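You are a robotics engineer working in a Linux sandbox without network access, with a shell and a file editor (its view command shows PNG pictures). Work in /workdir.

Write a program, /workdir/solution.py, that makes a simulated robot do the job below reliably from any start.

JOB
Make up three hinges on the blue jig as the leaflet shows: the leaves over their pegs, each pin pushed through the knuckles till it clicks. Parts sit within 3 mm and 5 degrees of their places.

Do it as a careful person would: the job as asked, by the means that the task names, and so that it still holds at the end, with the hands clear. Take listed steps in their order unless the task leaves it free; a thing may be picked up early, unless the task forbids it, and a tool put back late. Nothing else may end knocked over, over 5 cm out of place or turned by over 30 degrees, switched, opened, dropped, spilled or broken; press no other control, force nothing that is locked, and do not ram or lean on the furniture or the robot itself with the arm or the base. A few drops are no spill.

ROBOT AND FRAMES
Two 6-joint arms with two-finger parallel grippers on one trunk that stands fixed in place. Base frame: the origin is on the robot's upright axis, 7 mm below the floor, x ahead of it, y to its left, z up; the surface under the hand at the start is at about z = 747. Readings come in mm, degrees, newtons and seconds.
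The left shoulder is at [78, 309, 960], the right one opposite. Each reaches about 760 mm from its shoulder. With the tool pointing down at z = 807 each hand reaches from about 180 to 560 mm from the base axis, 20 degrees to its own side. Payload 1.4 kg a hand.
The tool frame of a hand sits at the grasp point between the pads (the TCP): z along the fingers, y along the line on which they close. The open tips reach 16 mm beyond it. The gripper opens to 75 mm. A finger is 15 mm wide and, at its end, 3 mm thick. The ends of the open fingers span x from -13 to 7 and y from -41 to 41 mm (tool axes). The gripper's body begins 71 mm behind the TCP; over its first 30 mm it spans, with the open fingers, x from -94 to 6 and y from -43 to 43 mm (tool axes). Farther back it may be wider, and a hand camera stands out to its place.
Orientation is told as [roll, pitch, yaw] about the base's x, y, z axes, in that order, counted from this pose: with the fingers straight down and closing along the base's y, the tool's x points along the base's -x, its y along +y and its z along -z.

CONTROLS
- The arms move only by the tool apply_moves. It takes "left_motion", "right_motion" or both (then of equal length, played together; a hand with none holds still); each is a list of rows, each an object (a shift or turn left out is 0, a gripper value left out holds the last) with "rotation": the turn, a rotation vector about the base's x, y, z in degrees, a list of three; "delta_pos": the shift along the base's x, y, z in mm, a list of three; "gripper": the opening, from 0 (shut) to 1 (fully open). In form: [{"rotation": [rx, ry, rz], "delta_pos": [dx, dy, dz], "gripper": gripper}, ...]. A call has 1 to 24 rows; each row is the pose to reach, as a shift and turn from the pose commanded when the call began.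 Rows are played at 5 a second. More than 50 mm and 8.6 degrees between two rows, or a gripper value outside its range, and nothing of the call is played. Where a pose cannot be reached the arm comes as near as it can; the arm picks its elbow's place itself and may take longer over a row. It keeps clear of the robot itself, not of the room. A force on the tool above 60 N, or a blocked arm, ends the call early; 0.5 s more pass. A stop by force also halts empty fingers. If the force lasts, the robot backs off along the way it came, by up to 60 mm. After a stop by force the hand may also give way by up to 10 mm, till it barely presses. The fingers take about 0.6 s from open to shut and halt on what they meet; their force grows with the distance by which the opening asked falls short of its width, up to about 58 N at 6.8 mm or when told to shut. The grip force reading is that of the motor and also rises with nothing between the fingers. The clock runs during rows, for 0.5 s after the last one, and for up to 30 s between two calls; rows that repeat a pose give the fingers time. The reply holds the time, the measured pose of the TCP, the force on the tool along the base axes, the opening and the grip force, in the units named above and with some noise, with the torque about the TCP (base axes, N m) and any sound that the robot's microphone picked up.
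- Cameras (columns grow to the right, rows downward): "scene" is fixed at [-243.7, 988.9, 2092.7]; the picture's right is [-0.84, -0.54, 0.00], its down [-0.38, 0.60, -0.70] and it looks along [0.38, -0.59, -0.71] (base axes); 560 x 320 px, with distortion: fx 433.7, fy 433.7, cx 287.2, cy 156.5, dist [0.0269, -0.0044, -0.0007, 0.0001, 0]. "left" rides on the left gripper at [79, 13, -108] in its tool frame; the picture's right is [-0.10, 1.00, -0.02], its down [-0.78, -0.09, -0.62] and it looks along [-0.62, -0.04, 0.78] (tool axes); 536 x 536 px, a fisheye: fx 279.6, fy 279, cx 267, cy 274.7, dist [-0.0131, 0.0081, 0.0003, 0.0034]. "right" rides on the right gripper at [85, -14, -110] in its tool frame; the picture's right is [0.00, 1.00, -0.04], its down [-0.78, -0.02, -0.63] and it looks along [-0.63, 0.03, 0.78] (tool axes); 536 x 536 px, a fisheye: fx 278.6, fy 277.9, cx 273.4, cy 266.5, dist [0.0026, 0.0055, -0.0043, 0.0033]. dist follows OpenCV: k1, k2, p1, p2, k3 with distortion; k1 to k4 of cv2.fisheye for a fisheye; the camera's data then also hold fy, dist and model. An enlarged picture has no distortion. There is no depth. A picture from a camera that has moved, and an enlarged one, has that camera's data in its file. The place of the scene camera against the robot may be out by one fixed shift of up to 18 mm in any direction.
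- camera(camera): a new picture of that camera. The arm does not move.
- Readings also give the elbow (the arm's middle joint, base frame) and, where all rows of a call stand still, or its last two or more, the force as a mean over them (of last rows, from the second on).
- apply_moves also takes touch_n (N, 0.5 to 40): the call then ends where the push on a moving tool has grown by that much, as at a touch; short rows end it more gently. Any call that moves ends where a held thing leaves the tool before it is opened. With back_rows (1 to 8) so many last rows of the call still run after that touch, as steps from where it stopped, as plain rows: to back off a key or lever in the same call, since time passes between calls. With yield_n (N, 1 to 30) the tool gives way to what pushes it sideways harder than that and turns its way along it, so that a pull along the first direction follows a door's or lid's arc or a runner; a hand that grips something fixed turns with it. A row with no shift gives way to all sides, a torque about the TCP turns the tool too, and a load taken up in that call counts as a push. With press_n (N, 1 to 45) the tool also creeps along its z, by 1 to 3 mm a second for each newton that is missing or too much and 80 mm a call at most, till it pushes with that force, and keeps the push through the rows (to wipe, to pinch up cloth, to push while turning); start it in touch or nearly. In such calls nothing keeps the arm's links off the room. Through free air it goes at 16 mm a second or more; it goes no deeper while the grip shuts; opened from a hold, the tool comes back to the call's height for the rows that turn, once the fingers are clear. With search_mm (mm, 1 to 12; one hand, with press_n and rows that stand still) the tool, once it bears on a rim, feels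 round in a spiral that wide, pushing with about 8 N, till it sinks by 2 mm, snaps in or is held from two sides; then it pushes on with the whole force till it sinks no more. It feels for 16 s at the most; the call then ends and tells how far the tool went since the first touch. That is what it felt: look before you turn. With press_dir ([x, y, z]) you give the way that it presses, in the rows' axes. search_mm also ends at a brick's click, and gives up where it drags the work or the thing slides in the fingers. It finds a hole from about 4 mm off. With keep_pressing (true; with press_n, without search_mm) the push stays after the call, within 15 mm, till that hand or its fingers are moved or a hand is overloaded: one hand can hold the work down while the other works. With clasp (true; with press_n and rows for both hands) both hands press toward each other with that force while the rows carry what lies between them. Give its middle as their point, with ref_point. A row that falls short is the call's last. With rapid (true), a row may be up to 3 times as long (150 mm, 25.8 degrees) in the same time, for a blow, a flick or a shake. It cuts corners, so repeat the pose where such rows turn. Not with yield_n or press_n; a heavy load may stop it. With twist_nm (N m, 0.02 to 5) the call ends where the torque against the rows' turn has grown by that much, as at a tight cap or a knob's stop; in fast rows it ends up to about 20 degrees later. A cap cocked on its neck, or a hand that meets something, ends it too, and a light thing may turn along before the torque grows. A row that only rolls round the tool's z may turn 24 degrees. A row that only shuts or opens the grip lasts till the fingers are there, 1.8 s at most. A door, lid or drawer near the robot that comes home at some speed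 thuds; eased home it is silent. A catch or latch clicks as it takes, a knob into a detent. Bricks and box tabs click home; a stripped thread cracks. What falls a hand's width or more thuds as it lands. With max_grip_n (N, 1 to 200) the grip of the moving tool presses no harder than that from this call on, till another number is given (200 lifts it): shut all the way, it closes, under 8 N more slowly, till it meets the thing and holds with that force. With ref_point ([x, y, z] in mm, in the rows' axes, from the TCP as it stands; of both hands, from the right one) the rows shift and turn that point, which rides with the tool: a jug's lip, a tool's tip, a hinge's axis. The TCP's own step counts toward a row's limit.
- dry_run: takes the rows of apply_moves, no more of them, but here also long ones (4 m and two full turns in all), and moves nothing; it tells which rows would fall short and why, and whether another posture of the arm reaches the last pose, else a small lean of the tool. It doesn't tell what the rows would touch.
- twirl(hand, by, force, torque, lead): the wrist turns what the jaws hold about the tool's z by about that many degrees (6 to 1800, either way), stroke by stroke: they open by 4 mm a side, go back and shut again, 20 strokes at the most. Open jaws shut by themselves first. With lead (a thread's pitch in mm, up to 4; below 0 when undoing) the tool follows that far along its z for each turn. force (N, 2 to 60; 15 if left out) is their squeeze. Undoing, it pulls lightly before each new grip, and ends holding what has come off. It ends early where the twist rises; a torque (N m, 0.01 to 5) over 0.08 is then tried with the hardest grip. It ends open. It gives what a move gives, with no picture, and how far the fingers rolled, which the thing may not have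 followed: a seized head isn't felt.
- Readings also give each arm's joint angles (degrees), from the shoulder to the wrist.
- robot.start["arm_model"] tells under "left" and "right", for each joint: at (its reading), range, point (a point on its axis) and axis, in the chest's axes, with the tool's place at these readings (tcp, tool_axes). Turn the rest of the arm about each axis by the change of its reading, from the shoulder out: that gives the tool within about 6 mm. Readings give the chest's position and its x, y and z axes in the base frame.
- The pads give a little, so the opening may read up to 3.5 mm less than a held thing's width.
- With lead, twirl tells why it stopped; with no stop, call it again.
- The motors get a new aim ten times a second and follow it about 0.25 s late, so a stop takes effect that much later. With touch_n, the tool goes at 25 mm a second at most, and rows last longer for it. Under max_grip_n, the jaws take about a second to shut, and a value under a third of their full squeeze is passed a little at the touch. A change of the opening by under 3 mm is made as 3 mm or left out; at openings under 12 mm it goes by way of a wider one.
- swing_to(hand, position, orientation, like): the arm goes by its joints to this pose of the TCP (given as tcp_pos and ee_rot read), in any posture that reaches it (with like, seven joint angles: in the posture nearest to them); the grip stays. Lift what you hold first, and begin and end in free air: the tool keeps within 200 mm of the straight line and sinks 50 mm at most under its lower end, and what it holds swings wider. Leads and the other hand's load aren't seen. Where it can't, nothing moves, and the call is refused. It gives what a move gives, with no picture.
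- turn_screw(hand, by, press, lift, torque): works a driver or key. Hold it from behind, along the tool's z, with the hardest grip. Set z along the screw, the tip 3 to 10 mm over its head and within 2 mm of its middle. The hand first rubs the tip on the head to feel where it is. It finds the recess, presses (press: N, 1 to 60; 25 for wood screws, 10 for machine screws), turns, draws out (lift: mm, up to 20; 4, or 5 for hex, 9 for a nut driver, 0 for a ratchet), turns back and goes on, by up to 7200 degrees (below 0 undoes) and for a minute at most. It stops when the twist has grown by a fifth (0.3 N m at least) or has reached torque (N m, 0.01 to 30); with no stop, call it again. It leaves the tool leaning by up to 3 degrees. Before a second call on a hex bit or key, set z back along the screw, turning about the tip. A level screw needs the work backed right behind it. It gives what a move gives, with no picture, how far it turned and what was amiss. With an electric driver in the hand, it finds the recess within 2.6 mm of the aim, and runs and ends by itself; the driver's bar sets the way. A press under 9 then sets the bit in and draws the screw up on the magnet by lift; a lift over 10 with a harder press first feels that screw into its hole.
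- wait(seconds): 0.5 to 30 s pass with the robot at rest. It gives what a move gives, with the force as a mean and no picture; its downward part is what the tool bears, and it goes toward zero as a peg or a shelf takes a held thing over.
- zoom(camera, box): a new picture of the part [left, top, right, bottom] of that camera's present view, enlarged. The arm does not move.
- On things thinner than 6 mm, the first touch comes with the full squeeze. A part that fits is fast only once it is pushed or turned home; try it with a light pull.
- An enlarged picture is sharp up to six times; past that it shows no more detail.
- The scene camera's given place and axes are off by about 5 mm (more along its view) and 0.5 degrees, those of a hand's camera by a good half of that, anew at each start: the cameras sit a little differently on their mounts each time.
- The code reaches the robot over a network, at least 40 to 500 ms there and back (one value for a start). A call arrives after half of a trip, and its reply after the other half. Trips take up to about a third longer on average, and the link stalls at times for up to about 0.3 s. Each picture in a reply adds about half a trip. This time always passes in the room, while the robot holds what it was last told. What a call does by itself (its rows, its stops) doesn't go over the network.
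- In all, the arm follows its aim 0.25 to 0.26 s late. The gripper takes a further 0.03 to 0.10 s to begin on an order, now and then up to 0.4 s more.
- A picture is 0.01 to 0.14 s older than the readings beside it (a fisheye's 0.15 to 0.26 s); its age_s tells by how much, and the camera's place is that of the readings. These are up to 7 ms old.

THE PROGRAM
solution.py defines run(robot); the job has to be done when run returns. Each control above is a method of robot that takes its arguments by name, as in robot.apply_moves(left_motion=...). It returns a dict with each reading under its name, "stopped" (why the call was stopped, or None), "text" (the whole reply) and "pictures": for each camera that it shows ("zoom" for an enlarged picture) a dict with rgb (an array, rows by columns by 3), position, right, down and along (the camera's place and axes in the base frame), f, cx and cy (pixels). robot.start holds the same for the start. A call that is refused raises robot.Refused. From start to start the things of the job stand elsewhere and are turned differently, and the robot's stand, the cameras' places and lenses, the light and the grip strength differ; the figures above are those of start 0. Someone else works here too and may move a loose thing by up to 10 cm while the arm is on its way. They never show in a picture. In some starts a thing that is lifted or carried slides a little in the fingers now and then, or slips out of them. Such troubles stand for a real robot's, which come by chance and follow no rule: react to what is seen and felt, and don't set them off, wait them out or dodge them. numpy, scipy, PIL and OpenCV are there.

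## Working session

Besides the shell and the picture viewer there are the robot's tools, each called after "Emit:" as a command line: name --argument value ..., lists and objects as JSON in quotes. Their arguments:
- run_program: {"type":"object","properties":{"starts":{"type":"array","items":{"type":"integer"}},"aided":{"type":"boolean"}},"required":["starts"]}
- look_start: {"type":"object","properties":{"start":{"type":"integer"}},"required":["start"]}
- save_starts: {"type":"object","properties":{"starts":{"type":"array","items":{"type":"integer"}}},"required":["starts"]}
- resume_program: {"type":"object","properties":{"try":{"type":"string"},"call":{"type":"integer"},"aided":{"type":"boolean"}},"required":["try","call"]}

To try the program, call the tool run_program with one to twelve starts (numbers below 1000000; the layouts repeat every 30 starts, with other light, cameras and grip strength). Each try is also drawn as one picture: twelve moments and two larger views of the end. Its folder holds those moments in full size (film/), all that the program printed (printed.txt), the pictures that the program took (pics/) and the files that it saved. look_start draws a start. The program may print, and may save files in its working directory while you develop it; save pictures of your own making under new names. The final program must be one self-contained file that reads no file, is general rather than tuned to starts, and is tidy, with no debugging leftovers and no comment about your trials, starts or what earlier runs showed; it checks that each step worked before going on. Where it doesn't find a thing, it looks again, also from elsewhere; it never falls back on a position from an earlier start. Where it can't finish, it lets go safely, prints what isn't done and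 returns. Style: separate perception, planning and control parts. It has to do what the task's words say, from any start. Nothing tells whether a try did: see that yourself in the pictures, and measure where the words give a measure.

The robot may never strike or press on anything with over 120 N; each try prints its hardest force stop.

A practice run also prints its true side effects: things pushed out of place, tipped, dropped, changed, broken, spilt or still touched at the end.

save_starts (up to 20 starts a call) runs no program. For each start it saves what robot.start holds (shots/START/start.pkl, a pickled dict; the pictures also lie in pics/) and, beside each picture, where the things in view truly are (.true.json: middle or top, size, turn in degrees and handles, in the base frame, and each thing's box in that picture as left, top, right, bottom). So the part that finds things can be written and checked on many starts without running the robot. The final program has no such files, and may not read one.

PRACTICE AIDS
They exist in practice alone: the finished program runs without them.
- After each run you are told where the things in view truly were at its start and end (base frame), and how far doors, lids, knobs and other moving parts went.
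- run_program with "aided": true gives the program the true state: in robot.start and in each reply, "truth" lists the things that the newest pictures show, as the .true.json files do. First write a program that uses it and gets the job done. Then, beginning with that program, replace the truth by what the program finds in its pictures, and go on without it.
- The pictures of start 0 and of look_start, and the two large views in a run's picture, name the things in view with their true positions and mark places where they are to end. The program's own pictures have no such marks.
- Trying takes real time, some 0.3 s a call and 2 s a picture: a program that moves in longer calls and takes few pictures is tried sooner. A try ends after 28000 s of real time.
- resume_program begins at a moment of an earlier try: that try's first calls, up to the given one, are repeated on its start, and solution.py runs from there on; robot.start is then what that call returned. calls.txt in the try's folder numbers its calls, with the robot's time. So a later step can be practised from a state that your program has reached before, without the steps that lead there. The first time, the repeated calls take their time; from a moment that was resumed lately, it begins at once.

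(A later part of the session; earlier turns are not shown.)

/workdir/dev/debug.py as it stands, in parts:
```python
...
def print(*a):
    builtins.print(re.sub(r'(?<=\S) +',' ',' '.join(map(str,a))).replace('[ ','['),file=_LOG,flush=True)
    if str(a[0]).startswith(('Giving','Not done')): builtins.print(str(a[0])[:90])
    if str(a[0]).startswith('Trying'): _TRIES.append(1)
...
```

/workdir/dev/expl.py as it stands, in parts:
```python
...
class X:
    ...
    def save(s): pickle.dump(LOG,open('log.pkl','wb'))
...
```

Emit:
run_program --starts '[31,34,36,40,41,43,45,46,48,62,65,69]'

```text
start 31: the program ran to its end; ended at 674 s after 470 calls; force stops 0; side effects: none; picture: runs/021_start31/film.png
truly, at the start (base frame, mm): two-knuckle leaf middle [652.0, -389.0, 761.0], turned 87.0 degrees; one-knuckle leaf middle [645.0, -241.0, 761.0], turned -78.0 degrees; two-knuckle leaf middle [541.0, 267.0, 761.0], turned -78.0 degrees; one-knuckle leaf middle [658.0, -299.0, 761.0], turned -79.0 degrees; two-knuckle leaf middle [559.0, 209.0, 761.0], turned -79.0 degrees; one-knuckle leaf middle [525.0, 348.0, 761.0], turned 99.0 degrees; hinge pin middle [533.0, -267.0, 762.0], turned -78.0 degrees; hinge pin middle [542.0, -310.0, 762.0], turned -78.0 degrees; hinge pin middle [550.0, -352.0, 762.0], turned -78.0 degrees
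truly, at the end (base frame, mm): two-knuckle leaf middle [573.0, -116.0, 773.0], turned -78.0 degrees; one-knuckle leaf middle [559.0, -47.0, 773.0], turned -79.0 degrees; two-knuckle leaf middle [532.0, 83.0, 773.0], turned -78.0 degrees; one-knuckle leaf middle [539.0, 53.0, 773.0], turned -78.0 degrees; two-knuckle leaf middle [553.0, -17.0, 773.0], turned -78.0 degrees; one-knuckle leaf middle [579.0, -146.0, 773.0], turned -79.0 degrees; hinge pin middle [569.0, -133.0, 773.0], turned -78.0 degrees; hinge pin middle [529.0, 67.0, 773.0], turned -78.0 degrees; hinge pin middle [549.0, -33.0, 773.0], turned -78.0 degrees
retries 0

start 34: the program ran to its end; ended at 739 s after 394 calls; force stops 0; side effects: none; picture: runs/021_start34/film.png
truly, at the start (base frame, mm): two-knuckle leaf middle [628.0, 279.0, 766.0], turned -101.0 degrees; one-knuckle leaf middle [512.0, -300.0, 766.0], turned -101.0 degrees; two-knuckle leaf middle [591.0, 207.0, 766.0], turned -85.0 degrees; one-knuckle leaf middle [498.0, -371.0, 766.0], turned -101.0 degrees; two-knuckle leaf middle [595.0, 134.0, 766.0], turned -96.0 degrees; one-knuckle leaf middle [484.0, -441.0, 766.0], turned -101.0 degrees; hinge pin middle [399.0, -283.0, 766.0], turned -101.0 degrees; hinge pin middle [391.0, -324.0, 766.0], turned -101.0 degrees; hinge pin middle [383.0, -364.0, 766.0], turned -101.0 degrees
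truly, at the end (base frame, mm): two-knuckle leaf middle [515.0, -58.0, 777.0], turned -101.0 degrees; one-knuckle leaf middle [528.0, 9.0, 777.0], turned -101.0 degrees; two-knuckle leaf middle [534.0, 38.0, 777.0], turned -101.0 degrees; one-knuckle leaf middle [509.0, -87.0, 777.0], turned -101.0 degrees; two-knuckle leaf middle [495.0, -154.0, 777.0], turned -101.0 degrees; one-knuckle leaf middle [490.0, -183.0, 777.0], turned -102.0 degrees; hinge pin middle [524.0, 24.0, 777.0], turned -101.0 degrees; hinge pin middle [505.0, -72.0, 777.0], turned -101.0 degrees; hinge pin middle [486.0, -167.0, 777.0], turned -101.0 degrees
retries 0

start 36: the program ran to its end; ended at 714 s after 498 calls; force stops 0; side effects: none; picture: runs/021_start36/film.png
truly, at the start (base frame, mm): two-knuckle leaf middle [523.0, 383.0, 761.0], turned -92.0 degrees; one-knuckle leaf middle [541.0, 298.0, 761.0], turned -82.0 degrees; two-knuckle leaf middle [581.0, -283.0, 761.0], turned 84.0 degrees; one-knuckle leaf middle [576.0, -358.0, 761.0], turned 91.0 degrees; two-knuckle leaf middle [560.0, -216.0, 761.0], turned 78.0 degrees; one-knuckle leaf middle [531.0, 231.0, 761.0], turned 101.0 degrees; hinge pin middle [450.0, -217.0, 762.0], turned -87.0 degrees; hinge pin middle [453.0, -260.0, 762.0], turned -87.0 degrees; hinge pin middle [455.0, -304.0, 762.0], turned -87.0 degrees
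truly, at the end (base frame, mm): two-knuckle leaf middle [507.0, 29.0, 774.0], turned -86.0 degrees; one-knuckle leaf middle [502.0, 99.0, 774.0], turned -87.0 degrees; two-knuckle leaf middle [512.0, -73.0, 774.0], turned -86.0 degrees; one-knuckle leaf middle [514.0, -104.0, 774.0], turned -88.0 degrees; two-knuckle leaf middle [500.0, 130.0, 774.0], turned -86.0 degrees; one-knuckle leaf middle [509.0, -2.0, 774.0], turned -87.0 degrees; hinge pin middle [495.0, 114.0, 774.0], turned -86.0 degrees; hinge pin middle [506.0, -89.0, 774.0], turned -86.0 degrees; hinge pin middle [501.0, 13.0, 774.0], turned -86.0 degrees
retries 1

start 40: the program ran to its end; ended at 586 s after 389 calls; force stops 0; side effects: none; picture: runs/021_start40/film.png
truly, at the start (base frame, mm): two-knuckle leaf middle [644.0, -328.0, 756.0], turned -69.0 degrees; one-knuckle leaf middle [641.0, -234.0, 756.0], turned -90.0 degrees; two-knuckle leaf middle [553.0, 258.0, 756.0], turned -87.0 degrees; one-knuckle leaf middle [532.0, 348.0, 756.0], turned -95.0 degrees; two-knuckle leaf middle [553.0, 189.0, 756.0], turned -80.0 degrees; one-knuckle leaf middle [657.0, -392.0, 756.0], turned -80.0 degrees; hinge pin middle [520.0, -274.0, 756.0], turned -80.0 degrees; hinge pin middle [527.0, -316.0, 756.0], turned -80.0 degrees; hinge pin middle [528.0, -351.0, 756.0], turned -78.0 degrees
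truly, at the end (base frame, mm): two-knuckle leaf middle [563.0, -123.0, 768.0], turned -80.0 degrees; one-knuckle leaf middle [569.0, -154.0, 768.0], turned -80.0 degrees; two-knuckle leaf middle [528.0, 76.0, 768.0], turned -80.0 degrees; one-knuckle leaf middle [533.0, 45.0, 768.0], turned -80.0 degrees; two-knuckle leaf middle [545.0, -24.0, 768.0], turned -80.0 degrees; one-knuckle leaf middle [551.0, -54.0, 768.0], turned -80.0 degrees; hinge pin middle [541.0, -40.0, 768.0], turned -80.0 degrees; hinge pin middle [524.0, 59.0, 768.0], turned -80.0 degrees; hinge pin middle [558.0, -140.0, 768.0], turned -80.0 degrees
retries 0

start 41: the program ran to its end; ended at 641 s after 462 calls; force stops 0; side effects: none; picture: runs/021_start41/film.png
truly, at the start (base frame, mm): two-knuckle leaf middle [454.0, 476.0, 755.0], turned -60.0 degrees; one-knuckle leaf middle [596.0, -84.0, 755.0], turned -82.0 degrees; two-knuckle leaf middle [639.0, -233.0, 755.0], turned 88.0 degrees; one-knuckle leaf middle [455.0, 403.0, 755.0], turned -67.0 degrees; two-knuckle leaf middle [479.0, 339.0, 755.0], turned -76.0 degrees; one-knuckle leaf middle [601.0, -152.0, 755.0], turned 113.0 degrees; hinge pin middle [480.0, -125.0, 755.0], turned -76.0 degrees; hinge pin middle [490.0, -167.0, 755.0], turned -76.0 degrees; hinge pin middle [501.0, -208.0, 755.0], turned -76.0 degrees
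truly, at the end (base frame, mm): two-knuckle leaf middle [512.0, 29.0, 766.0], turned -76.0 degrees; one-knuckle leaf middle [520.0, -1.0, 766.0], turned -76.0 degrees; two-knuckle leaf middle [462.0, 224.0, 766.0], turned -76.0 degrees; one-knuckle leaf middle [495.0, 97.0, 766.0], turned -76.0 degrees; two-knuckle leaf middle [487.0, 126.0, 766.0], turned -76.0 degrees; one-knuckle leaf middle [470.0, 195.0, 766.0], turned -76.0 degrees; hinge pin middle [459.0, 208.0, 766.0], turned -76.0 degrees; hinge pin middle [484.0, 110.0, 766.0], turned -76.0 degrees; hinge pin middle [509.0, 12.0, 766.0], turned -76.0 degrees
retries 0

start 43: the program ran to its end; ended at 655 s after 455 calls; force stops 0; side effects: none; picture: runs/021_start43/film.png
truly, at the start (base frame, mm): two-knuckle leaf middle [538.0, 346.0, 750.0], turned -86.0 degrees; one-knuckle leaf middle [569.0, -228.0, 750.0], turned -90.0 degrees; two-knuckle leaf middle [543.0, 274.0, 750.0], turned -86.0 degrees; one-knuckle leaf middle [582.0, -314.0, 750.0], turned -86.0 degrees; two-knuckle leaf middle [548.0, 202.0, 750.0], turned -86.0 degrees; one-knuckle leaf middle [586.0, -386.0, 750.0], turned -86.0 degrees; hinge pin middle [463.0, -254.0, 751.0], turned -86.0 degrees; hinge pin middle [465.0, -297.0, 751.0], turned -86.0 degrees; hinge pin middle [468.0, -341.0, 751.0], turned -86.0 degrees
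truly, at the end (base frame, mm): two-knuckle leaf middle [516.0, -8.0, 763.0], turned -86.0 degrees; one-knuckle leaf middle [525.0, -140.0, 763.0], turned -87.0 degrees; two-knuckle leaf middle [509.0, 93.0, 763.0], turned -86.0 degrees; one-knuckle leaf middle [519.0, -38.0, 763.0], turned -86.0 degrees; two-knuckle leaf middle [523.0, -109.0, 763.0], turned -86.0 degrees; one-knuckle leaf middle [512.0, 63.0, 763.0], turned -86.0 degrees; hinge pin middle [516.0, -125.0, 763.0], turned -86.0 degrees; hinge pin middle [503.0, 77.0, 763.0], turned -87.0 degrees; hinge pin middle [511.0, -24.0, 763.0], turned -86.0 degrees
retries 1

start 45: the program ran to its end; ended at 775 s after 455 calls; force stops 0; side effects: none; picture: runs/021_start45/film.png
truly, at the start (base frame, mm): two-knuckle leaf middle [635.0, -276.0, 759.0], turned 94.0 degrees; one-knuckle leaf middle [589.0, -132.0, 759.0], turned -76.0 degrees; two-knuckle leaf middle [465.0, 370.0, 759.0], turned -76.0 degrees; one-knuckle leaf middle [606.0, -202.0, 759.0], turned -76.0 degrees; two-knuckle leaf middle [475.0, 284.0, 759.0], turned -95.0 degrees; one-knuckle leaf middle [457.0, 431.0, 759.0], turned 110.0 degrees; hinge pin middle [479.0, -165.0, 759.0], turned -76.0 degrees; hinge pin middle [489.0, -205.0, 759.0], turned -76.0 degrees; hinge pin middle [499.0, -246.0, 759.0], turned -76.0 degrees
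truly, at the end (base frame, mm): two-knuckle leaf middle [465.0, 182.0, 770.0], turned -76.0 degrees; one-knuckle leaf middle [495.0, 58.0, 770.0], turned -76.0 degrees; two-knuckle leaf middle [488.0, 87.0, 770.0], turned -76.0 degrees; one-knuckle leaf middle [519.0, -36.0, 770.0], turned -77.0 degrees; two-knuckle leaf middle [512.0, -7.0, 770.0], turned -76.0 degrees; one-knuckle leaf middle [472.0, 154.0, 770.0], turned -76.0 degrees; hinge pin middle [509.0, -23.0, 770.0], turned -76.0 degrees; hinge pin middle [484.0, 71.0, 770.0], turned -76.0 degrees; hinge pin middle [462.0, 166.0, 770.0], turned -76.0 degrees
retries 0

start 46: the program ran to its end; ended at 610 s after 455 calls; force stops 0; side effects: none; picture: runs/021_start46/film.png
truly, at the start (base frame, mm): two-knuckle leaf middle [605.0, 328.0, 766.0], turned -97.0 degrees; one-knuckle leaf middle [545.0, -254.0, 766.0], turned -95.0 degrees; two-knuckle leaf middle [597.0, 256.0, 766.0], turned -97.0 degrees; one-knuckle leaf middle [534.0, -319.0, 766.0], turned -79.0 degrees; two-knuckle leaf middle [597.0, 174.0, 766.0], turned -94.0 degrees; one-knuckle leaf middle [516.0, -413.0, 766.0], turned -107.0 degrees; hinge pin middle [421.0, -249.0, 767.0], turned -97.0 degrees; hinge pin middle [416.0, -291.0, 767.0], turned -97.0 degrees; hinge pin middle [411.0, -333.0, 767.0], turned -97.0 degrees
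truly, at the end (base frame, mm): two-knuckle leaf middle [507.0, -116.0, 778.0], turned -97.0 degrees; one-knuckle leaf middle [528.0, 53.0, 778.0], turned -96.0 degrees; two-knuckle leaf middle [519.0, -16.0, 778.0], turned -97.0 degrees; one-knuckle leaf middle [516.0, -46.0, 778.0], turned -97.0 degrees; two-knuckle leaf middle [531.0, 83.0, 778.0], turned -97.0 degrees; one-knuckle leaf middle [504.0, -146.0, 778.0], turned -97.0 degrees; hinge pin middle [522.0, 69.0, 778.0], turned -97.0 degrees; hinge pin middle [499.0, -130.0, 778.0], turned -97.0 degrees; hinge pin middle [511.0, -31.0, 778.0], turned -97.0 degrees
retries 0

start 48: the program ran to its end; ended at 595 s after 428 calls; force stops 0; side effects: none; picture: runs/021_start48/film.png
truly, at the start (base frame, mm): two-knuckle leaf middle [573.0, -337.0, 751.0], turned 96.0 degrees; one-knuckle leaf middle [503.0, 223.0, 751.0], turned -69.0 degrees; two-knuckle leaf middle [504.0, 380.0, 751.0], turned 93.0 degrees; one-knuckle leaf middle [566.0, -265.0, 751.0], turned -84.0 degrees; two-knuckle leaf middle [559.0, -197.0, 751.0], turned -82.0 degrees; one-knuckle leaf middle [496.0, 293.0, 751.0], turned -82.0 degrees; hinge pin middle [439.0, -224.0, 751.0], turned -83.0 degrees; hinge pin middle [444.0, -266.0, 751.0], turned -83.0 degrees; hinge pin middle [449.0, -308.0, 751.0], turned -83.0 degrees
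truly, at the end (base frame, mm): two-knuckle leaf middle [470.0, 122.0, 762.0], turned -84.0 degrees; one-knuckle leaf middle [485.0, -5.0, 762.0], turned -84.0 degrees; two-knuckle leaf middle [492.0, -72.0, 762.0], turned -84.0 degrees; one-knuckle leaf middle [496.0, -101.0, 762.0], turned -84.0 degrees; two-knuckle leaf middle [481.0, 25.0, 762.0], turned -83.0 degrees; one-knuckle leaf middle [474.0, 92.0, 762.0], turned -84.0 degrees; hinge pin middle [477.0, 10.0, 762.0], turned -83.0 degrees; hinge pin middle [464.0, 106.0, 762.0], turned -84.0 degrees; hinge pin middle [486.0, -88.0, 762.0], turned -84.0 degrees
retries 0

start 62: the program ran to its end; ended at 641 s after 455 calls; force stops 0; side effects: none; picture: runs/021_start62/film.png
truly, at the start (base frame, mm): two-knuckle leaf middle [496.0, -286.0, 751.0], turned -107.0 degrees; one-knuckle leaf middle [585.0, 292.0, 751.0], turned -87.0 degrees; two-knuckle leaf middle [568.0, 213.0, 751.0], turned -99.0 degrees; one-knuckle leaf middle [485.0, -377.0, 751.0], turned -82.0 degrees; two-knuckle leaf middle [548.0, 145.0, 751.0], turned -92.0 degrees; one-knuckle leaf middle [468.0, -456.0, 751.0], turned -93.0 degrees; hinge pin middle [373.0, -285.0, 752.0], turned -99.0 degrees; hinge pin middle [367.0, -327.0, 752.0], turned -99.0 degrees; hinge pin middle [360.0, -370.0, 752.0], turned -99.0 degrees; hinge leaflet middle [732.0, -48.0, 864.0], turned -112.0 degrees
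truly, at the end (base frame, mm): two-knuckle leaf middle [464.0, -156.0, 763.0], turned -99.0 degrees; one-knuckle leaf middle [491.0, 12.0, 763.0], turned -99.0 degrees; two-knuckle leaf middle [480.0, -57.0, 763.0], turned -99.0 degrees; one-knuckle leaf middle [460.0, -186.0, 763.0], turned -99.0 degrees; two-knuckle leaf middle [496.0, 43.0, 763.0], turned -99.0 degrees; one-knuckle leaf middle [476.0, -87.0, 763.0], turned -99.0 degrees; hinge pin middle [471.0, -71.0, 763.0], turned -99.0 degrees; hinge pin middle [455.0, -170.0, 763.0], turned -99.0 degrees; hinge pin middle [486.0, 29.0, 763.0], turned -99.0 degrees
retries 1

start 65: the program ran to its end; ended at 660 s after 393 calls; force stops 0; side effects: none; picture: runs/021_start65/film.png
truly, at the start (base frame, mm): two-knuckle leaf middle [419.0, 527.0, 769.0], turned -76.0 degrees; one-knuckle leaf middle [426.0, 457.0, 769.0], turned -67.0 degrees; two-knuckle leaf middle [561.0, -54.0, 769.0], turned -72.0 degrees; one-knuckle leaf middle [574.0, -119.0, 769.0], turned -74.0 degrees; two-knuckle leaf middle [442.0, 388.0, 769.0], turned -76.0 degrees; one-knuckle leaf middle [596.0, -185.0, 769.0], turned -76.0 degrees; hinge pin middle [450.0, -74.0, 770.0], turned -76.0 degrees; hinge pin middle [461.0, -119.0, 770.0], turned -76.0 degrees; hinge pin middle [473.0, -164.0, 770.0], turned -76.0 degrees; hinge leaflet middle [655.0, 252.0, 876.0], turned -77.0 degrees
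truly, at the end (base frame, mm): two-knuckle leaf middle [434.0, 281.0, 782.0], turned -76.0 degrees; one-knuckle leaf middle [442.0, 249.0, 782.0], turned -76.0 degrees; two-knuckle leaf middle [486.0, 71.0, 783.0], turned -76.0 degrees; one-knuckle leaf middle [468.0, 144.0, 783.0], turned -76.0 degrees; two-knuckle leaf middle [460.0, 176.0, 783.0], turned -76.0 degrees; one-knuckle leaf middle [494.0, 40.0, 783.0], turned -77.0 degrees; hinge pin middle [431.0, 264.0, 782.0], turned -76.0 degrees; hinge pin middle [483.0, 53.0, 782.0], turned -76.0 degrees; hinge pin middle [457.0, 158.0, 782.0], turned -76.0 degrees
retries 0

start 69: the program ran to its end; ended at 680 s after 425 calls; force stops 0; side effects: none; picture: runs/021_start69/film.png
truly, at the start (base frame, mm): two-knuckle leaf middle [497.0, 329.0, 764.0], turned -78.0 degrees; one-knuckle leaf middle [534.0, 199.0, 764.0], turned -85.0 degrees; two-knuckle leaf middle [523.0, 260.0, 764.0], turned -83.0 degrees; one-knuckle leaf middle [636.0, -318.0, 764.0], turned -78.0 degrees; two-knuckle leaf middle [645.0, -398.0, 764.0], turned -70.0 degrees; one-knuckle leaf middle [624.0, -236.0, 764.0], turned -91.0 degrees; hinge pin middle [509.0, -273.0, 765.0], turned -78.0 degrees; hinge pin middle [519.0, -318.0, 765.0], turned -78.0 degrees; hinge pin middle [528.0, -361.0, 765.0], turned -78.0 degrees
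truly, at the end (base frame, mm): two-knuckle leaf middle [527.0, -24.0, 777.0], turned -78.0 degrees; one-knuckle leaf middle [511.0, 48.0, 777.0], turned -77.0 degrees; two-knuckle leaf middle [504.0, 80.0, 777.0], turned -78.0 degrees; one-knuckle leaf middle [556.0, -157.0, 777.0], turned -79.0 degrees; two-knuckle leaf middle [549.0, -126.0, 777.0], turned -78.0 degrees; one-knuckle leaf middle [534.0, -55.0, 777.0], turned -78.0 degrees; hinge pin middle [545.0, -144.0, 777.0], turned -78.0 degrees; hinge pin middle [523.0, -41.0, 777.0], turned -78.0 degrees; hinge pin middle [501.0, 62.0, 777.0], turned -78.0 degrees
retries 0
```

```bash
cd /workdir && cat > tools/summary.sh <<'EOF'
#!/bin/sh
# summary.sh RUNNUMBER
for d in /workdir/runs/$1_*; do
awk -v d=$(basename $d) '/fine/{n++} /heard: snap/{c++} / lower /{l++} /drive_pin/{dr++} /place_(leaf|pin)/{s=s n; n=0} BEGIN{n=0} END{printf "%s tries %s snaps %d lowers %d drives %d\n", d, s, c, l, dr}' $d/dev.txt
grep -B1 '^Trying' $d/dev.txt | grep -v '^--' | paste - - | grep -v INJECTED | sed 's/\. / /g; s/-knuckle leaf//; s/Trying again/!!/; s/ hold \[[^]]*\]//; s/stopped in row.*hand)://; s/; the commanded.*//; s/^/    /' | cut -c1-170
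done
EOF
chmod +x tools/summary.sh; tools/summary.sh 021
```

```text
021_start31 tries 111111111 snaps 3 lowers 2 drives 0
021_start34 tries 111111111 snaps 3 lowers 1 drives 0
021_start36 tries 111111111 snaps 3 lowers 3 drives 0
          [295] [' the held thing left the tool
021_start40 tries 111111111 snaps 3 lowers 0 drives 0
021_start41 tries 111111111 snaps 3 lowers 3 drives 0
021_start43 tries 1110111111 snaps 3 lowers 2 drives 0
    [172-172] 254s place_leaf one middle 	!!:  the held thing left the tool
021_start45 tries 111112121 snaps 3 lowers 2 drives 0
021_start46 tries 211142111 snaps 3 lowers 0 drives 0
021_start48 tries 111111111 snaps 3 lowers 2 drives 0
021_start62 tries 111114111 snaps 3 lowers 1 drives 0
    [132-140] 214s pick two right p20 w30 at [47 -222 -14 -1 0 -8] gap-width -30.1 t77 t76	!!:  the held thing left the tool
021_start65 tries 111121111 snaps 3 lowers 0 drives 0
021_start69 tries 111211111 snaps 3 lowers 0 drives 0
```

```bash
cd /workdir && ls runs/021_start31/film | head -20; python - <<'EOF'
from PIL import Image
import glob
print([Image.open(f).size for f in sorted(glob.glob('runs/021_start31/film/*.png'))][:3])
import cv2,numpy as np
ims=[]
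ds=sorted(glob.glob('runs/021_*')+glob.glob('runs/018_*')+glob.glob('runs/017_*')[:2])
for d in ds:
    f=sorted(glob.glob(d+'/film/*.png'))[0]; im=np.array(Image.open(d+'/pics/000_scene.png').convert('RGB')) if glob.glob(d+'/pics/000_scene.png') else np.array(Image.open(f).convert('RGB'))
    g=im.min(2).astype(float); sub=np.zeros_like(g); sub[30:260,250:520]=g[30:260,250:520]
    m=(sub>0.8*np.percentile(sub[100:170,330:400],90)).astype(np.uint8); m=cv2.morphologyEx(m,cv2.MORPH_OPEN,np.ones((2,2)))
    cs=cv2.findContours(m,cv2.RETR_EXTERNAL,cv2.CHAIN_APPROX_SIMPLE)[0]; c=max(cs,key=lambda c:cv2.pointPolygonTest(cv2.convexHull(c),(365,135),True))
    q=cv2.approxPolyDP(cv2.convexHull(c),9,True)[:,0].astype(np.float32)
    if len(q)!=4: q=cv2.boxPoints(cv2.minAreaRect(c))
    q=q[np.argsort(np.arctan2(*(q-q.mean(0)).T[::-1]))]; q=np.roll(q,-q[:,1].argmin(),0)
    w=cv2.warpPerspective(im,cv2.getPerspectiveTransform(q,np.float32([[0,0],[260,0],[260,190],[0,190]])),(260,190),flags=cv2.INTER_CUBIC)
    w=np.clip(w*(245/np.percentile(w,90)),0,255).astype(np.uint8); cv2.putText(w,d[-2:],(230,16),0,.5,(255,0,0)); ims.append(w)
Image.fromarray(np.vstack([np.hstack(ims[i:i+6]) for i in range(0,24,6)])).save('/tmp/m.png')
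EOF
```

```text
00_0s.png
01_28s.png
02_56s.png
03_102s.png
04_128s.png
05_160s.png
06_209s.png
07_266s.png
08_333s.png
09_459s.png
10_568s.png
11_674s.png
[(640, 400), (640, 400), (640, 400)]
```

View /tmp/m.png

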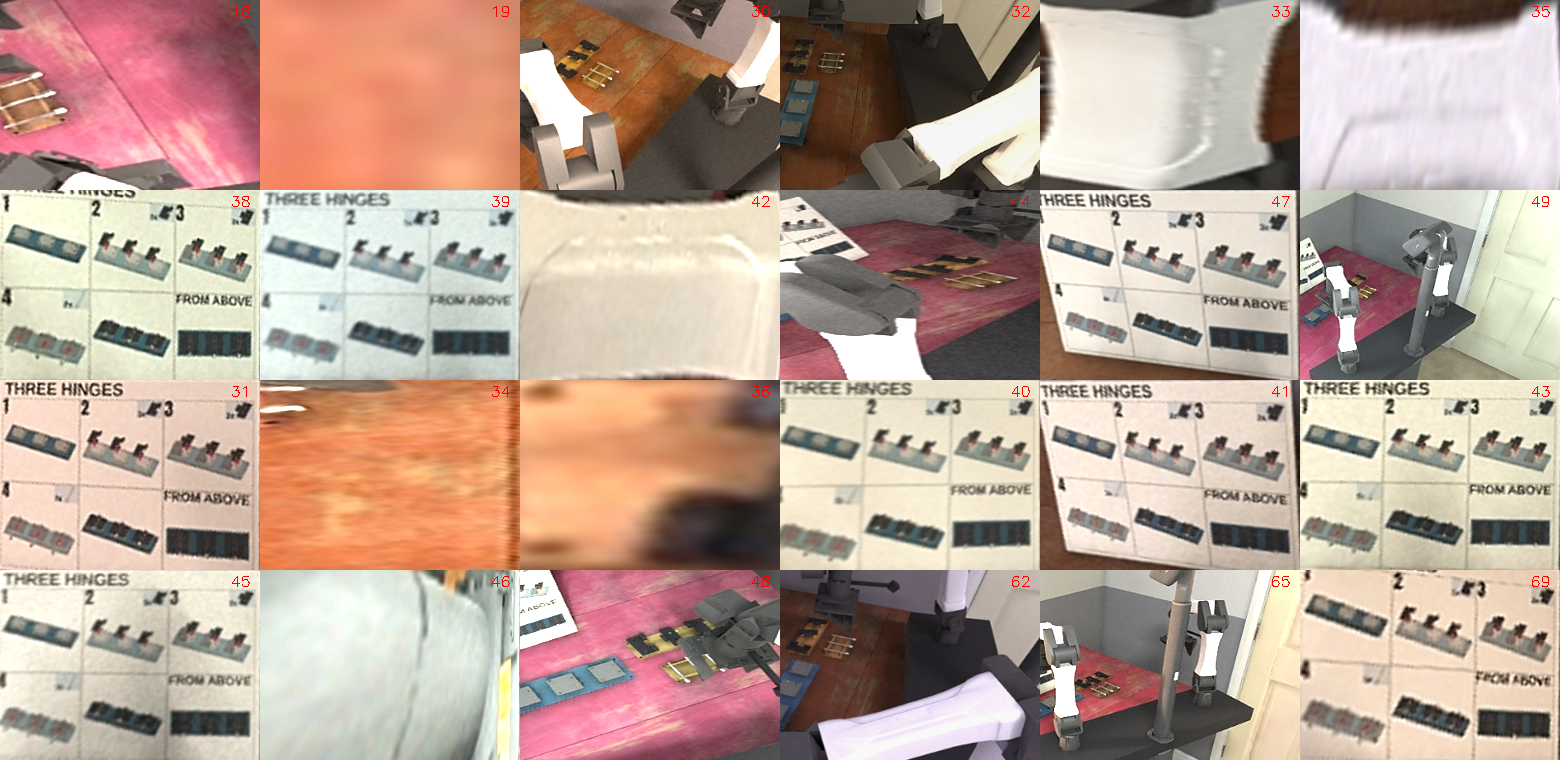

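```bash
cd /workdir && ls src dev tools && wc -l src/*.py && cat tools/build.sh && tools/build.sh && cp solution.py dev/fallback_021.py && wc solution.py
```

```text
dev:
aid.py
cal1.py
cal2.py
collect.py
debug.py
drops.py
exp1.py
expl.py
fallback_017.py
feedstat.py
find1.py
find2.py
find3.py
find4.py
find5.py
fit1.py
fit2.py
fit3.py
fit4.py
fit5.py
fit6.py
fit7.py
fit8.py
flipplan.py
gamma.py
handmask.py
inject.py
kin.py
lag.py
lag2.py
layouts.py
leafstat.py
lib.py
lineset.py
lostset.py
losttest.py
lostview.py
patchtest.py
phantom.py
pinset.py
pintest.py
plan1.py
pushall.py
pushlog.py
resplan.py
see.py
shapefit.py
small.py
stiff.py
strong.py
tippath.py

src:
00_head.py
10_geom.py
20_solids.py
30_parts.py
40_view.py
45_calib.py
50_find.py
60_plan.py
65_rescue.py
70_arm.py
75_scout.py
80_job.py

tools:
build.sh
ed.py
log.sh
mont.py
summary.sh
   19 src/00_head.py
  117 src/10_geom.py
  154 src/20_solids.py
  106 src/30_parts.py
  211 src/40_view.py
   59 src/45_calib.py
  144 src/50_find.py
  285 src/60_plan.py
  113 src/65_rescue.py
  107 src/70_arm.py
  156 src/75_scout.py
  391 src/80_job.py
 1862 total
#!/bin/sh
# usage: build.sh [extra files]; with none, the final file (lines marked #dbg left out)
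cd /workdir
if [ $# -eq 0 ]; then cat src/*.py | grep -v '#dbg$' > solution.py; else cat src/*.py "$@" > solution.py; fi
python -c "import ast;ast.parse(open('solution.py').read())"
 1853 11184 92193 solution.py
```

```bash
cd /workdir && cat src/00_head.py src/10_geom.py src/20_solids.py src/30_parts.py
```

```text
"""Make up three hinges on the blue jig: two-knuckle leaves, one-knuckle leaves, then pins.

Lengths are in mm and angles in degrees; poses are 4x4 matrices.  The file has four parts:
geometry (arm and part models), perception, planning and control.
"""
import collections
import contextlib
import copy
import functools
import itertools
import re

import cv2
import numpy as np
from scipy.optimize import least_squares
from scipy.spatial import ConvexHull
from scipy.spatial.transform import Rotation


# ======================================================================================
# Geometry: poses and the arms
# ======================================================================================

def rot(axis, degrees):
    """Rotation about the coordinate axis 'x', 'y' or 'z'."""
    c, s = np.cos(np.radians(degrees)), np.sin(np.radians(degrees))
    i, j = {"x": (1, 2), "y": (2, 0), "z": (0, 1)}[axis]
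    R = np.eye(3)
    R[i, i], R[i, j], R[j, i], R[j, j] = c, -s, s, c
    return R


def pose(R=np.eye(3), p=(0.0, 0.0, 0.0)):
    T = np.eye(4)
    T[:3, :3], T[:3, 3] = R, p
    return T


def shift(x=0.0, y=0.0, z=0.0):
    return pose(p=(x, y, z))


def flat(x, y, z, yaw):
    return pose(rot("z", yaw), (x, y, z))


def inv(T):
    return pose(T[:3, :3].T, -T[:3, :3].T @ T[:3, 3])


def apply(T, points):
    return np.asarray(points, float) @ T[:3, :3].T + T[:3, 3]


def turn(vector):
    return cv2.Rodrigues(np.radians(np.asarray(vector, float)))[0]


def turn_vector(R):
    return Rotation.from_matrix(R).as_rotvec(degrees=True)


def nudged(T, step):
    """T shifted by step[:3] and turned about its own origin by step[3:], in the parent's axes."""
    return pose(turn(step[3:6]) @ T[:3, :3], T[:3, 3] + step[:3])


def step_between(A, B):
    """The step for which nudged(A, step) is B."""
    return np.r_[B[:3, 3] - A[:3, 3], turn_vector(B[:3, :3] @ A[:3, :3].T)]


def offset(seat, T):
    """Shift and turn of T from the seat, in the seat's axes."""
    return step_between(np.eye(4), inv(seat) @ T)


def heading(T):
    return np.degrees(np.arctan2(T[1, 0], T[0, 0]))


def tilt(T):
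    return np.degrees(np.arccos(np.clip(T[2, 2], -1, 1)))


def wrap(degrees):
    return (degrees + 180.0) % 360.0 - 180.0


def unit(v):
    return v / (np.linalg.norm(v, axis=-1, keepdims=True) + 1e-12)


def coincide(A, B, eye, within):
    """Whether two poses, seen from the eye, agree within so many mm and 2.5 degrees.  Depth counts for less."""
    step, ray = step_between(A, B), unit(A[:3, 3] - eye)
    return np.linalg.norm(step[:3] - 0.65 * (step[:3] @ ray) * ray) < within and np.linalg.norm(step[3:]) < 2.5


SIDES = {"left": 1.0, "right": -1.0}
FINGERS_DOWN = np.diag([-1.0, 1.0, -1.0])
SHOULDER_X, SHOULDER_Y, SHOULDER_Z, SHOULDER_OUT = 60.0, 300.0, 960.0, 20.0
UPPER_ARM, FOREARM, FOREARM_BEND, WRIST = 264.0, 252.24, 13.76, 74.0
WRIST_TO_TCP = np.array([44.0, 0.0, 166.3])


def shoulder(side):
    return np.array([SHOULDER_X, SHOULDER_Y * SIDES[side], SHOULDER_Z])


def forward(q, side):
    """Tool pose for six joint angles, counted alike for both arms."""
    slopes = np.radians([q[1], q[1] + q[2] - FOREARM_BEND, q[1] + q[2] + q[3]])
    links = np.array([UPPER_ARM, FOREARM, WRIST])
    wrist = np.array([SHOULDER_OUT + links @ np.sin(slopes), 0.0, links @ np.cos(slopes)])
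    swing = rot("z", q[0])
    R = swing @ rot("y", q[1] + q[2] + q[3] - 180) @ rot("x", q[4]) @ rot("z", q[5]) @ FINGERS_DOWN
    return pose(R, shoulder(side) + swing @ wrist + R @ WRIST_TO_TCP)


def joints(T, side):
    """Joint angles for a tool pose; the arm is straight for one that lies beyond its length."""
    wrist = T[:3, 3] - T[:3, :3] @ WRIST_TO_TCP - shoulder(side)
    swing = np.arctan2(wrist[1], wrist[0])
    M = rot("z", -np.degrees(swing)) @ T[:3, :3] @ FINGERS_DOWN
    lean = np.arctan2(M[0, 2], M[2, 2])
    out = np.hypot(wrist[0], wrist[1]) - SHOULDER_OUT + WRIST * np.sin(lean)
    up = wrist[2] + WRIST * np.cos(lean)
    cosine = (out ** 2 + up ** 2 - UPPER_ARM ** 2 - FOREARM ** 2) / (2 * UPPER_ARM * FOREARM)
    bend = np.arccos(min(max(cosine, -1.0), 1.0))
    lift = np.arctan2(out, up) - np.arctan2(FOREARM * np.sin(bend), UPPER_ARM + FOREARM * np.cos(bend))
    elbow = bend + np.radians(FOREARM_BEND)
    return np.degrees([swing, lift, elbow, lean + np.pi - lift - elbow,
                       -np.arcsin(np.clip(M[1, 2], -1, 1)), np.arctan2(M[1, 0], M[1, 1])])


# ======================================================================================
# Geometry: shapes.  Each solid gives points on its edges, and tells what it hides.
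# ======================================================================================

def along_line(a, b, spacing):
    n = max(1, int(round(np.linalg.norm(b - a) / spacing)))
    return a + np.outer((np.arange(n) + 0.5) / n, b - a), np.tile(unit(b - a), (n, 1))


def stacked(pieces):
    return tuple(np.concatenate(column) for column in zip(*pieces))


class Block:
    """A convex solid with flat faces."""

    SKIN = 0.12

    def __init__(self, corners):
        self.corners = np.asarray(corners, float)
        hull = ConvexHull(self.corners)
        self.planes = np.unique(hull.equations.round(6), axis=0)
        self.centre = self.corners.mean(0)
        self.radius = np.linalg.norm(self.corners - self.centre, axis=1).max()
        self.triangles, self.creases = self.corners[hull.simplices], []
        for i, others in enumerate(hull.neighbors):
            for j in others[others > i]:
                if hull.equations[i, :3] @ hull.equations[j, :3] < 0.9999:
                    a, b = sorted(set(hull.simplices[i]) & set(hull.simplices[j]))
                    self.creases.append((a, b, hull.equations[[i, j]]))
        self.creases.sort(key=lambda crease: crease[:2])

    def edges(self, eye, spacing):
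        """Points, directions and an 'is part of the outline' flag of the edges that face the eye."""
        pieces = []
        for a, b, faces in self.creases:
            facing = faces @ np.r_[eye, 1.0] > 0
            if facing.any():
                points, directions = along_line(self.corners[a], self.corners[b], spacing)
                pieces.append((points, directions, np.full(len(points), not facing.all())))
        return pieces

    def surface(self, spacing=2.5):
        """Points spread over the faces."""
        patches = []
        for a, b, c in self.triangles:
            u, v = np.meshgrid(*(np.linspace(0, 1, int(np.linalg.norm(end - a) / spacing) + 2) for end in (b, c)))
            patches.append((a + u[..., None] * (b - a) + v[..., None] * (c - a))[u + v < 1.001])
        return np.unique(np.concatenate(patches).round(2), axis=0)

    def hides(self, eye, points, margin=0.0):
        """Which lines of sight pass through the solid, grown by the margin."""
        sight = points - eye
        towards = self.centre - eye
        near = towards @ towards - (unit(sight) @ towards) ** 2 < (self.radius + 2 * margin) ** 2
        hidden = np.zeros(len(points), bool)
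        if near.any():
            outside = self.planes @ np.r_[eye, 1.0] + self.SKIN - margin
            rate = sight[near] @ self.planes[:, :3].T
            rate[np.abs(rate) < 1e-9] = 1e-9
            crossing = -outside / rate
            enter = np.where(rate < 0, crossing, 0.0).max(1)
            leave = np.where(rate > 0, crossing, 1.0).min(1)
            hidden[near] = enter < leave
        return hidden


class Bulk(Block):
    """A solid that is only roughly known: it hides things but offers no edges."""

    def edges(self, eye, spacing):
        return []


def box(xs, ys, zs, solid=Block):
    return solid(list(itertools.product(xs, ys, zs)))


class Ring:
    """A circle on a face: the rim of a hole or of a screw head."""

    def __init__(self, centre, axis, radius):
        self.centre, self.radius = np.asarray(centre, float), radius
        self.across = np.delete(np.eye(3), axis, 0)

    def points(self, n):
        angle = (np.arange(n) + 0.5) * 2 * np.pi / n
        return (self.centre + self.radius * np.c_[np.cos(angle), np.sin(angle)] @ self.across,
                np.c_[-np.sin(angle), np.cos(angle)] @ self.across)

    def edges(self, eye, spacing):
        points, directions = self.points(max(8, int(8 * self.radius / spacing)))
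        return [(points, directions, np.ones(len(points), bool))]

    def hides(self, eye, points, margin=0.0):
        return np.zeros(len(points), bool)


class Round(Block):
    """A convex turned solid along a coordinate axis; the profile lists (position, radius)."""

    def __init__(self, origin, axis, profile):
        self.axis = np.eye(3)[axis]
        self.rings = [Ring(np.asarray(origin) + t * self.axis, axis, r) for t, r in profile]
        self.slopes = [(r1 - r0) / (t1 - t0) for (t0, r0), (t1, r1) in zip(profile, profile[1:])]
        super().__init__(np.concatenate([ring.points(20)[0] for ring in self.rings]))

    def edges(self, eye, spacing):
        pieces = []
        for low, high, slope in zip(self.rings, self.rings[1:], self.slopes):
            height = (eye - low.centre) @ self.axis
            radial = eye - low.centre - height * self.axis
            cosine = (low.radius + slope * height) / np.linalg.norm(radial)
            if abs(cosine) < 1:
                for sine in np.sqrt(1 - cosine ** 2) * np.array([-1, 1]):
                    out = cosine * unit(radial) + sine * np.cross(self.axis, unit(radial))
                    points, directions = along_line(low.centre + low.radius * out,
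                                                    high.centre + high.radius * out, spacing)
                    pieces.append((points, directions, np.ones(len(points), bool)))
        for k, ring in enumerate(self.rings):
            points, directions, _ = ring.edges(eye, spacing)[0]
            out = unit(points - ring.centre)
            normals = [-self.axis] + [out - slope * self.axis for slope in self.slopes] + [self.axis]
            before, after = (((eye - points) * n).sum(1) > 0 for n in normals[k:k + 2])
            keep = before | after if k in (0, len(self.slopes)) else before != after
            pieces.append((points[keep], directions[keep], (before != after)[keep]))
        return pieces


class Shape:
    """A rigid thing made of solids, drawn at some scale."""

    def __init__(self, solids, spacing, glossy=False, scale=1.0):
        self.solids, self.spacing, self.glossy, self.scale = solids, spacing, glossy, scale

    def scaled(self, scale):
        return Shape(self.solids, self.spacing, self.glossy, scale)

    def surface(self):
        return self.scale * np.concatenate([solid.surface() for solid in self.solids if isinstance(solid, Block)])

    def hides(self, eye, points, margin=0.0):
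        eye, points = eye / self.scale, points / self.scale
        return np.any([solid.hides(eye, points, margin) for solid in self.solids], axis=0)

    def edges(self, eye):
        points, directions, outline = stacked([piece for solid in self.solids
                                               for piece in solid.edges(eye / self.scale, self.spacing)])
        points = points * self.scale
        seen = ~self.hides(eye, points)
        return points[seen], directions[seen], outline[seen]


# ======================================================================================
# Geometry: the parts, at nominal size.  A leaf's origin lies under the middle of the hinge
# axis, which is x; the jig's lies on its middle pad; a pin's lies on its shoulder.
# ======================================================================================

TWO, ONE, PIN, JIG = "two-knuckle leaf", "one-knuckle leaf", "hinge pin", "jig"
STEPS = (TWO, ONE, PIN)  # the order of the leaflet

LEAF_HALF, PLATE_INNER, PLATE_OUTER, PLATE = 35.0, 6.12, 34.94, 2.33
KNUCKLE, BORE, HOLE, PEG_Y, PEG_HEIGHT = 5.49, 3.11, 2.48, 22.05, 7.5
PLATE_SIDE = {TWO: 1.0, ONE: -1.0}
PEG_X = {TWO: 23.0, ONE: 12.88}
KNUCKLE_SPANS = {TWO: [(-LEAF_HALF, -12.48), (12.48, LEAF_HALF)], ONE: [(-11.62, 11.62)]}
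HEAD, HEAD_LENGTH, PIN_LENGTH = 5.47, 12.2, 68.8
PIN_SHANK = [(0.0, 2.69), (66.1, 2.69), (PIN_LENGTH, 1.4)]
PIN_HEAD = [(-HEAD_LENGTH, 3.67), (-9.55, HEAD), (0.0, HEAD)]
STATION_Y = {"left": 96.55, "middle": 0.0, "right": -96.55}
JIG_X, JIG_HALF, PAD_FOOT, TABLE = (-42.0, 45.05), 143.05, -14.6, -23.55
FINGER_END, FINGER_FRONT, FINGER_BACK, FULL_GAP = 15.15, 5.5, -6.0, 75.0


def holes(kind, y=0.0):
    return [Ring((x, y + PLATE_SIDE[kind] * PEG_Y, z), 2, HOLE) for x in (-PEG_X[kind], PEG_X[kind]) for z in (0, PLATE)]


def plate(kind, y=0.0, solid=Block):
    return box((-LEAF_HALF, LEAF_HALF), y + PLATE_SIDE[kind] * np.array([PLATE_INNER, PLATE_OUTER]), (0, PLATE), solid)


def leaf_solids(kind, y=0.0):
    side, solids = PLATE_SIDE[kind], [plate(kind, y)] + holes(kind, y)
    for span in KNUCKLE_SPANS[kind]:
        solids.append(Round((0, y, KNUCKLE), 0, [(x, KNUCKLE) for x in span]))
        solids.append(box((span[0] - 0.2, span[1] + 0.2), (y + side, y + side * 6.4), (-0.2, PLATE + 0.2), Bulk))
        solids += [Ring((x, y, KNUCKLE), 0, BORE) for x in span]
    return solids


def jig_solids():
    solids = [box(JIG_X, (-JIG_HALF, JIG_HALF), (TABLE, PAD_FOOT))]
    solids += [Ring((x, y, PAD_FOOT + 0.15), 2, 2.68) for x in (-35.8, 35.8) for y in (-136.05, 136.05)]
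    for y in STATION_Y.values():
        solids.append(box((-28.3, 28.2), (y - 29.2, y + 29.2), (PAD_FOOT, 0)))
        solids += [Round((sign * PEG_X[kind], y + PLATE_SIDE[kind] * PEG_Y, 0), 2,
                         [(0, 2.26), (3.0, 2.26), (PEG_HEIGHT, 0.81)])
                   for kind in (TWO, ONE) for sign in (-1, 1)]
    return solids


def hand_shape(gap):
    """The fingers and the gripper's body in the tool frame."""
    def finger(side, *levels):
        return [(x, side * (gap / 2 + y), z) for z, xs, ys in levels for x in xs for y in ys]

    solids = [box((-94, 7), (-44, 44), (-110, -62), Bulk), box((-80, -10), (-32, 32), (-260, -100), Bulk)]
    for side in (-1, 1):
        solids.append(Block(finger(side, (FINGER_END, (FINGER_BACK, FINGER_FRONT), (0.16, 2.92)),
                                   (-10.0, (-27.8, 5.2), (0.3, 7.6)))))
        solids.append(Bulk(finger(side, (-13, (-34, 5.5), (0.6, 8)), (-54, (0, 5.5), (1.7, 27)),
                                  (-70, (-75, 5.5), (1.7, 26)))))
    return Shape(solids, 0.6)


SHAPES = {JIG: Shape(jig_solids(), 2.0), TWO: Shape(leaf_solids(TWO), 1.2), ONE: Shape(leaf_solids(ONE), 1.2),
          # the head counts threefold: it is what tells a pin from any other bright strip
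          PIN: Shape([Round((0, 0, 0), 0, PIN_SHANK)] + 3 * [Round((0, 0, 0), 0, PIN_HEAD)], 1.0, glossy=True)}
HOLES = {kind: Shape([plate(kind, solid=Bulk)] + holes(kind), 0.6) for kind in (TWO, ONE)}
EXTENT = {TWO: ((-LEAF_HALF, LEAF_HALF), (-KNUCKLE, PLATE_OUTER), (0, 2 * KNUCKLE)),
          ONE: ((-LEAF_HALF, LEAF_HALF), (-PLATE_OUTER, KNUCKLE), (0, 2 * KNUCKLE)),
          PIN: ((-HEAD_LENGTH, PIN_LENGTH), (-HEAD, HEAD), (-HEAD, HEAD))}
FACES = {kind: [(x, side * y, PLATE) for x in range(-30, 31, 10) for y in (10, 16, 28, 32)]
         for kind, side in PLATE_SIDE.items()}
FACES[PIN] = [(x, 0, 0) for x in range(-8, 65, 3)]
CENTRES = {kind: (0, side * (PLATE_INNER + PLATE_OUTER) / 2, PLATE) for kind, side in PLATE_SIDE.items()}
CENTRES[PIN] = ((PIN_LENGTH - HEAD_LENGTH) / 2, 0, 0)


class Part:
    """A leaf, a pin or the jig at some pose."""

    def __init__(self, kind, T, scale):
        self.kind, self.pose, self.scale = kind, T, scale

    @property
    def corners(self):
        return apply(self.pose, self.scale * np.array(list(itertools.product(*EXTENT[self.kind]))))

    @property
    def surface(self):
        return apply(self.pose, self.scale * SHAPES[self.kind].surface)

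    @property
    def centre(self):
        """The pose moved to the middle of the plate or of the pin."""
        return self.pose @ shift(*self.scale * np.array(CENTRES[self.kind]))

    @property
    def middle(self):
        return self.centre[:3, 3]

    def looks_like(self, other, eye, within=12.0):
        """Whether the two, seen from the eye, lie so much alike that they must be one and the same thing."""
        apart = np.linalg.norm(np.cross(other.middle - eye, unit(self.middle - eye)))
        return self.kind == other.kind and apart < within and abs(self.pose[:3, 0] @ other.pose[:3, 0]) > 0.97
```

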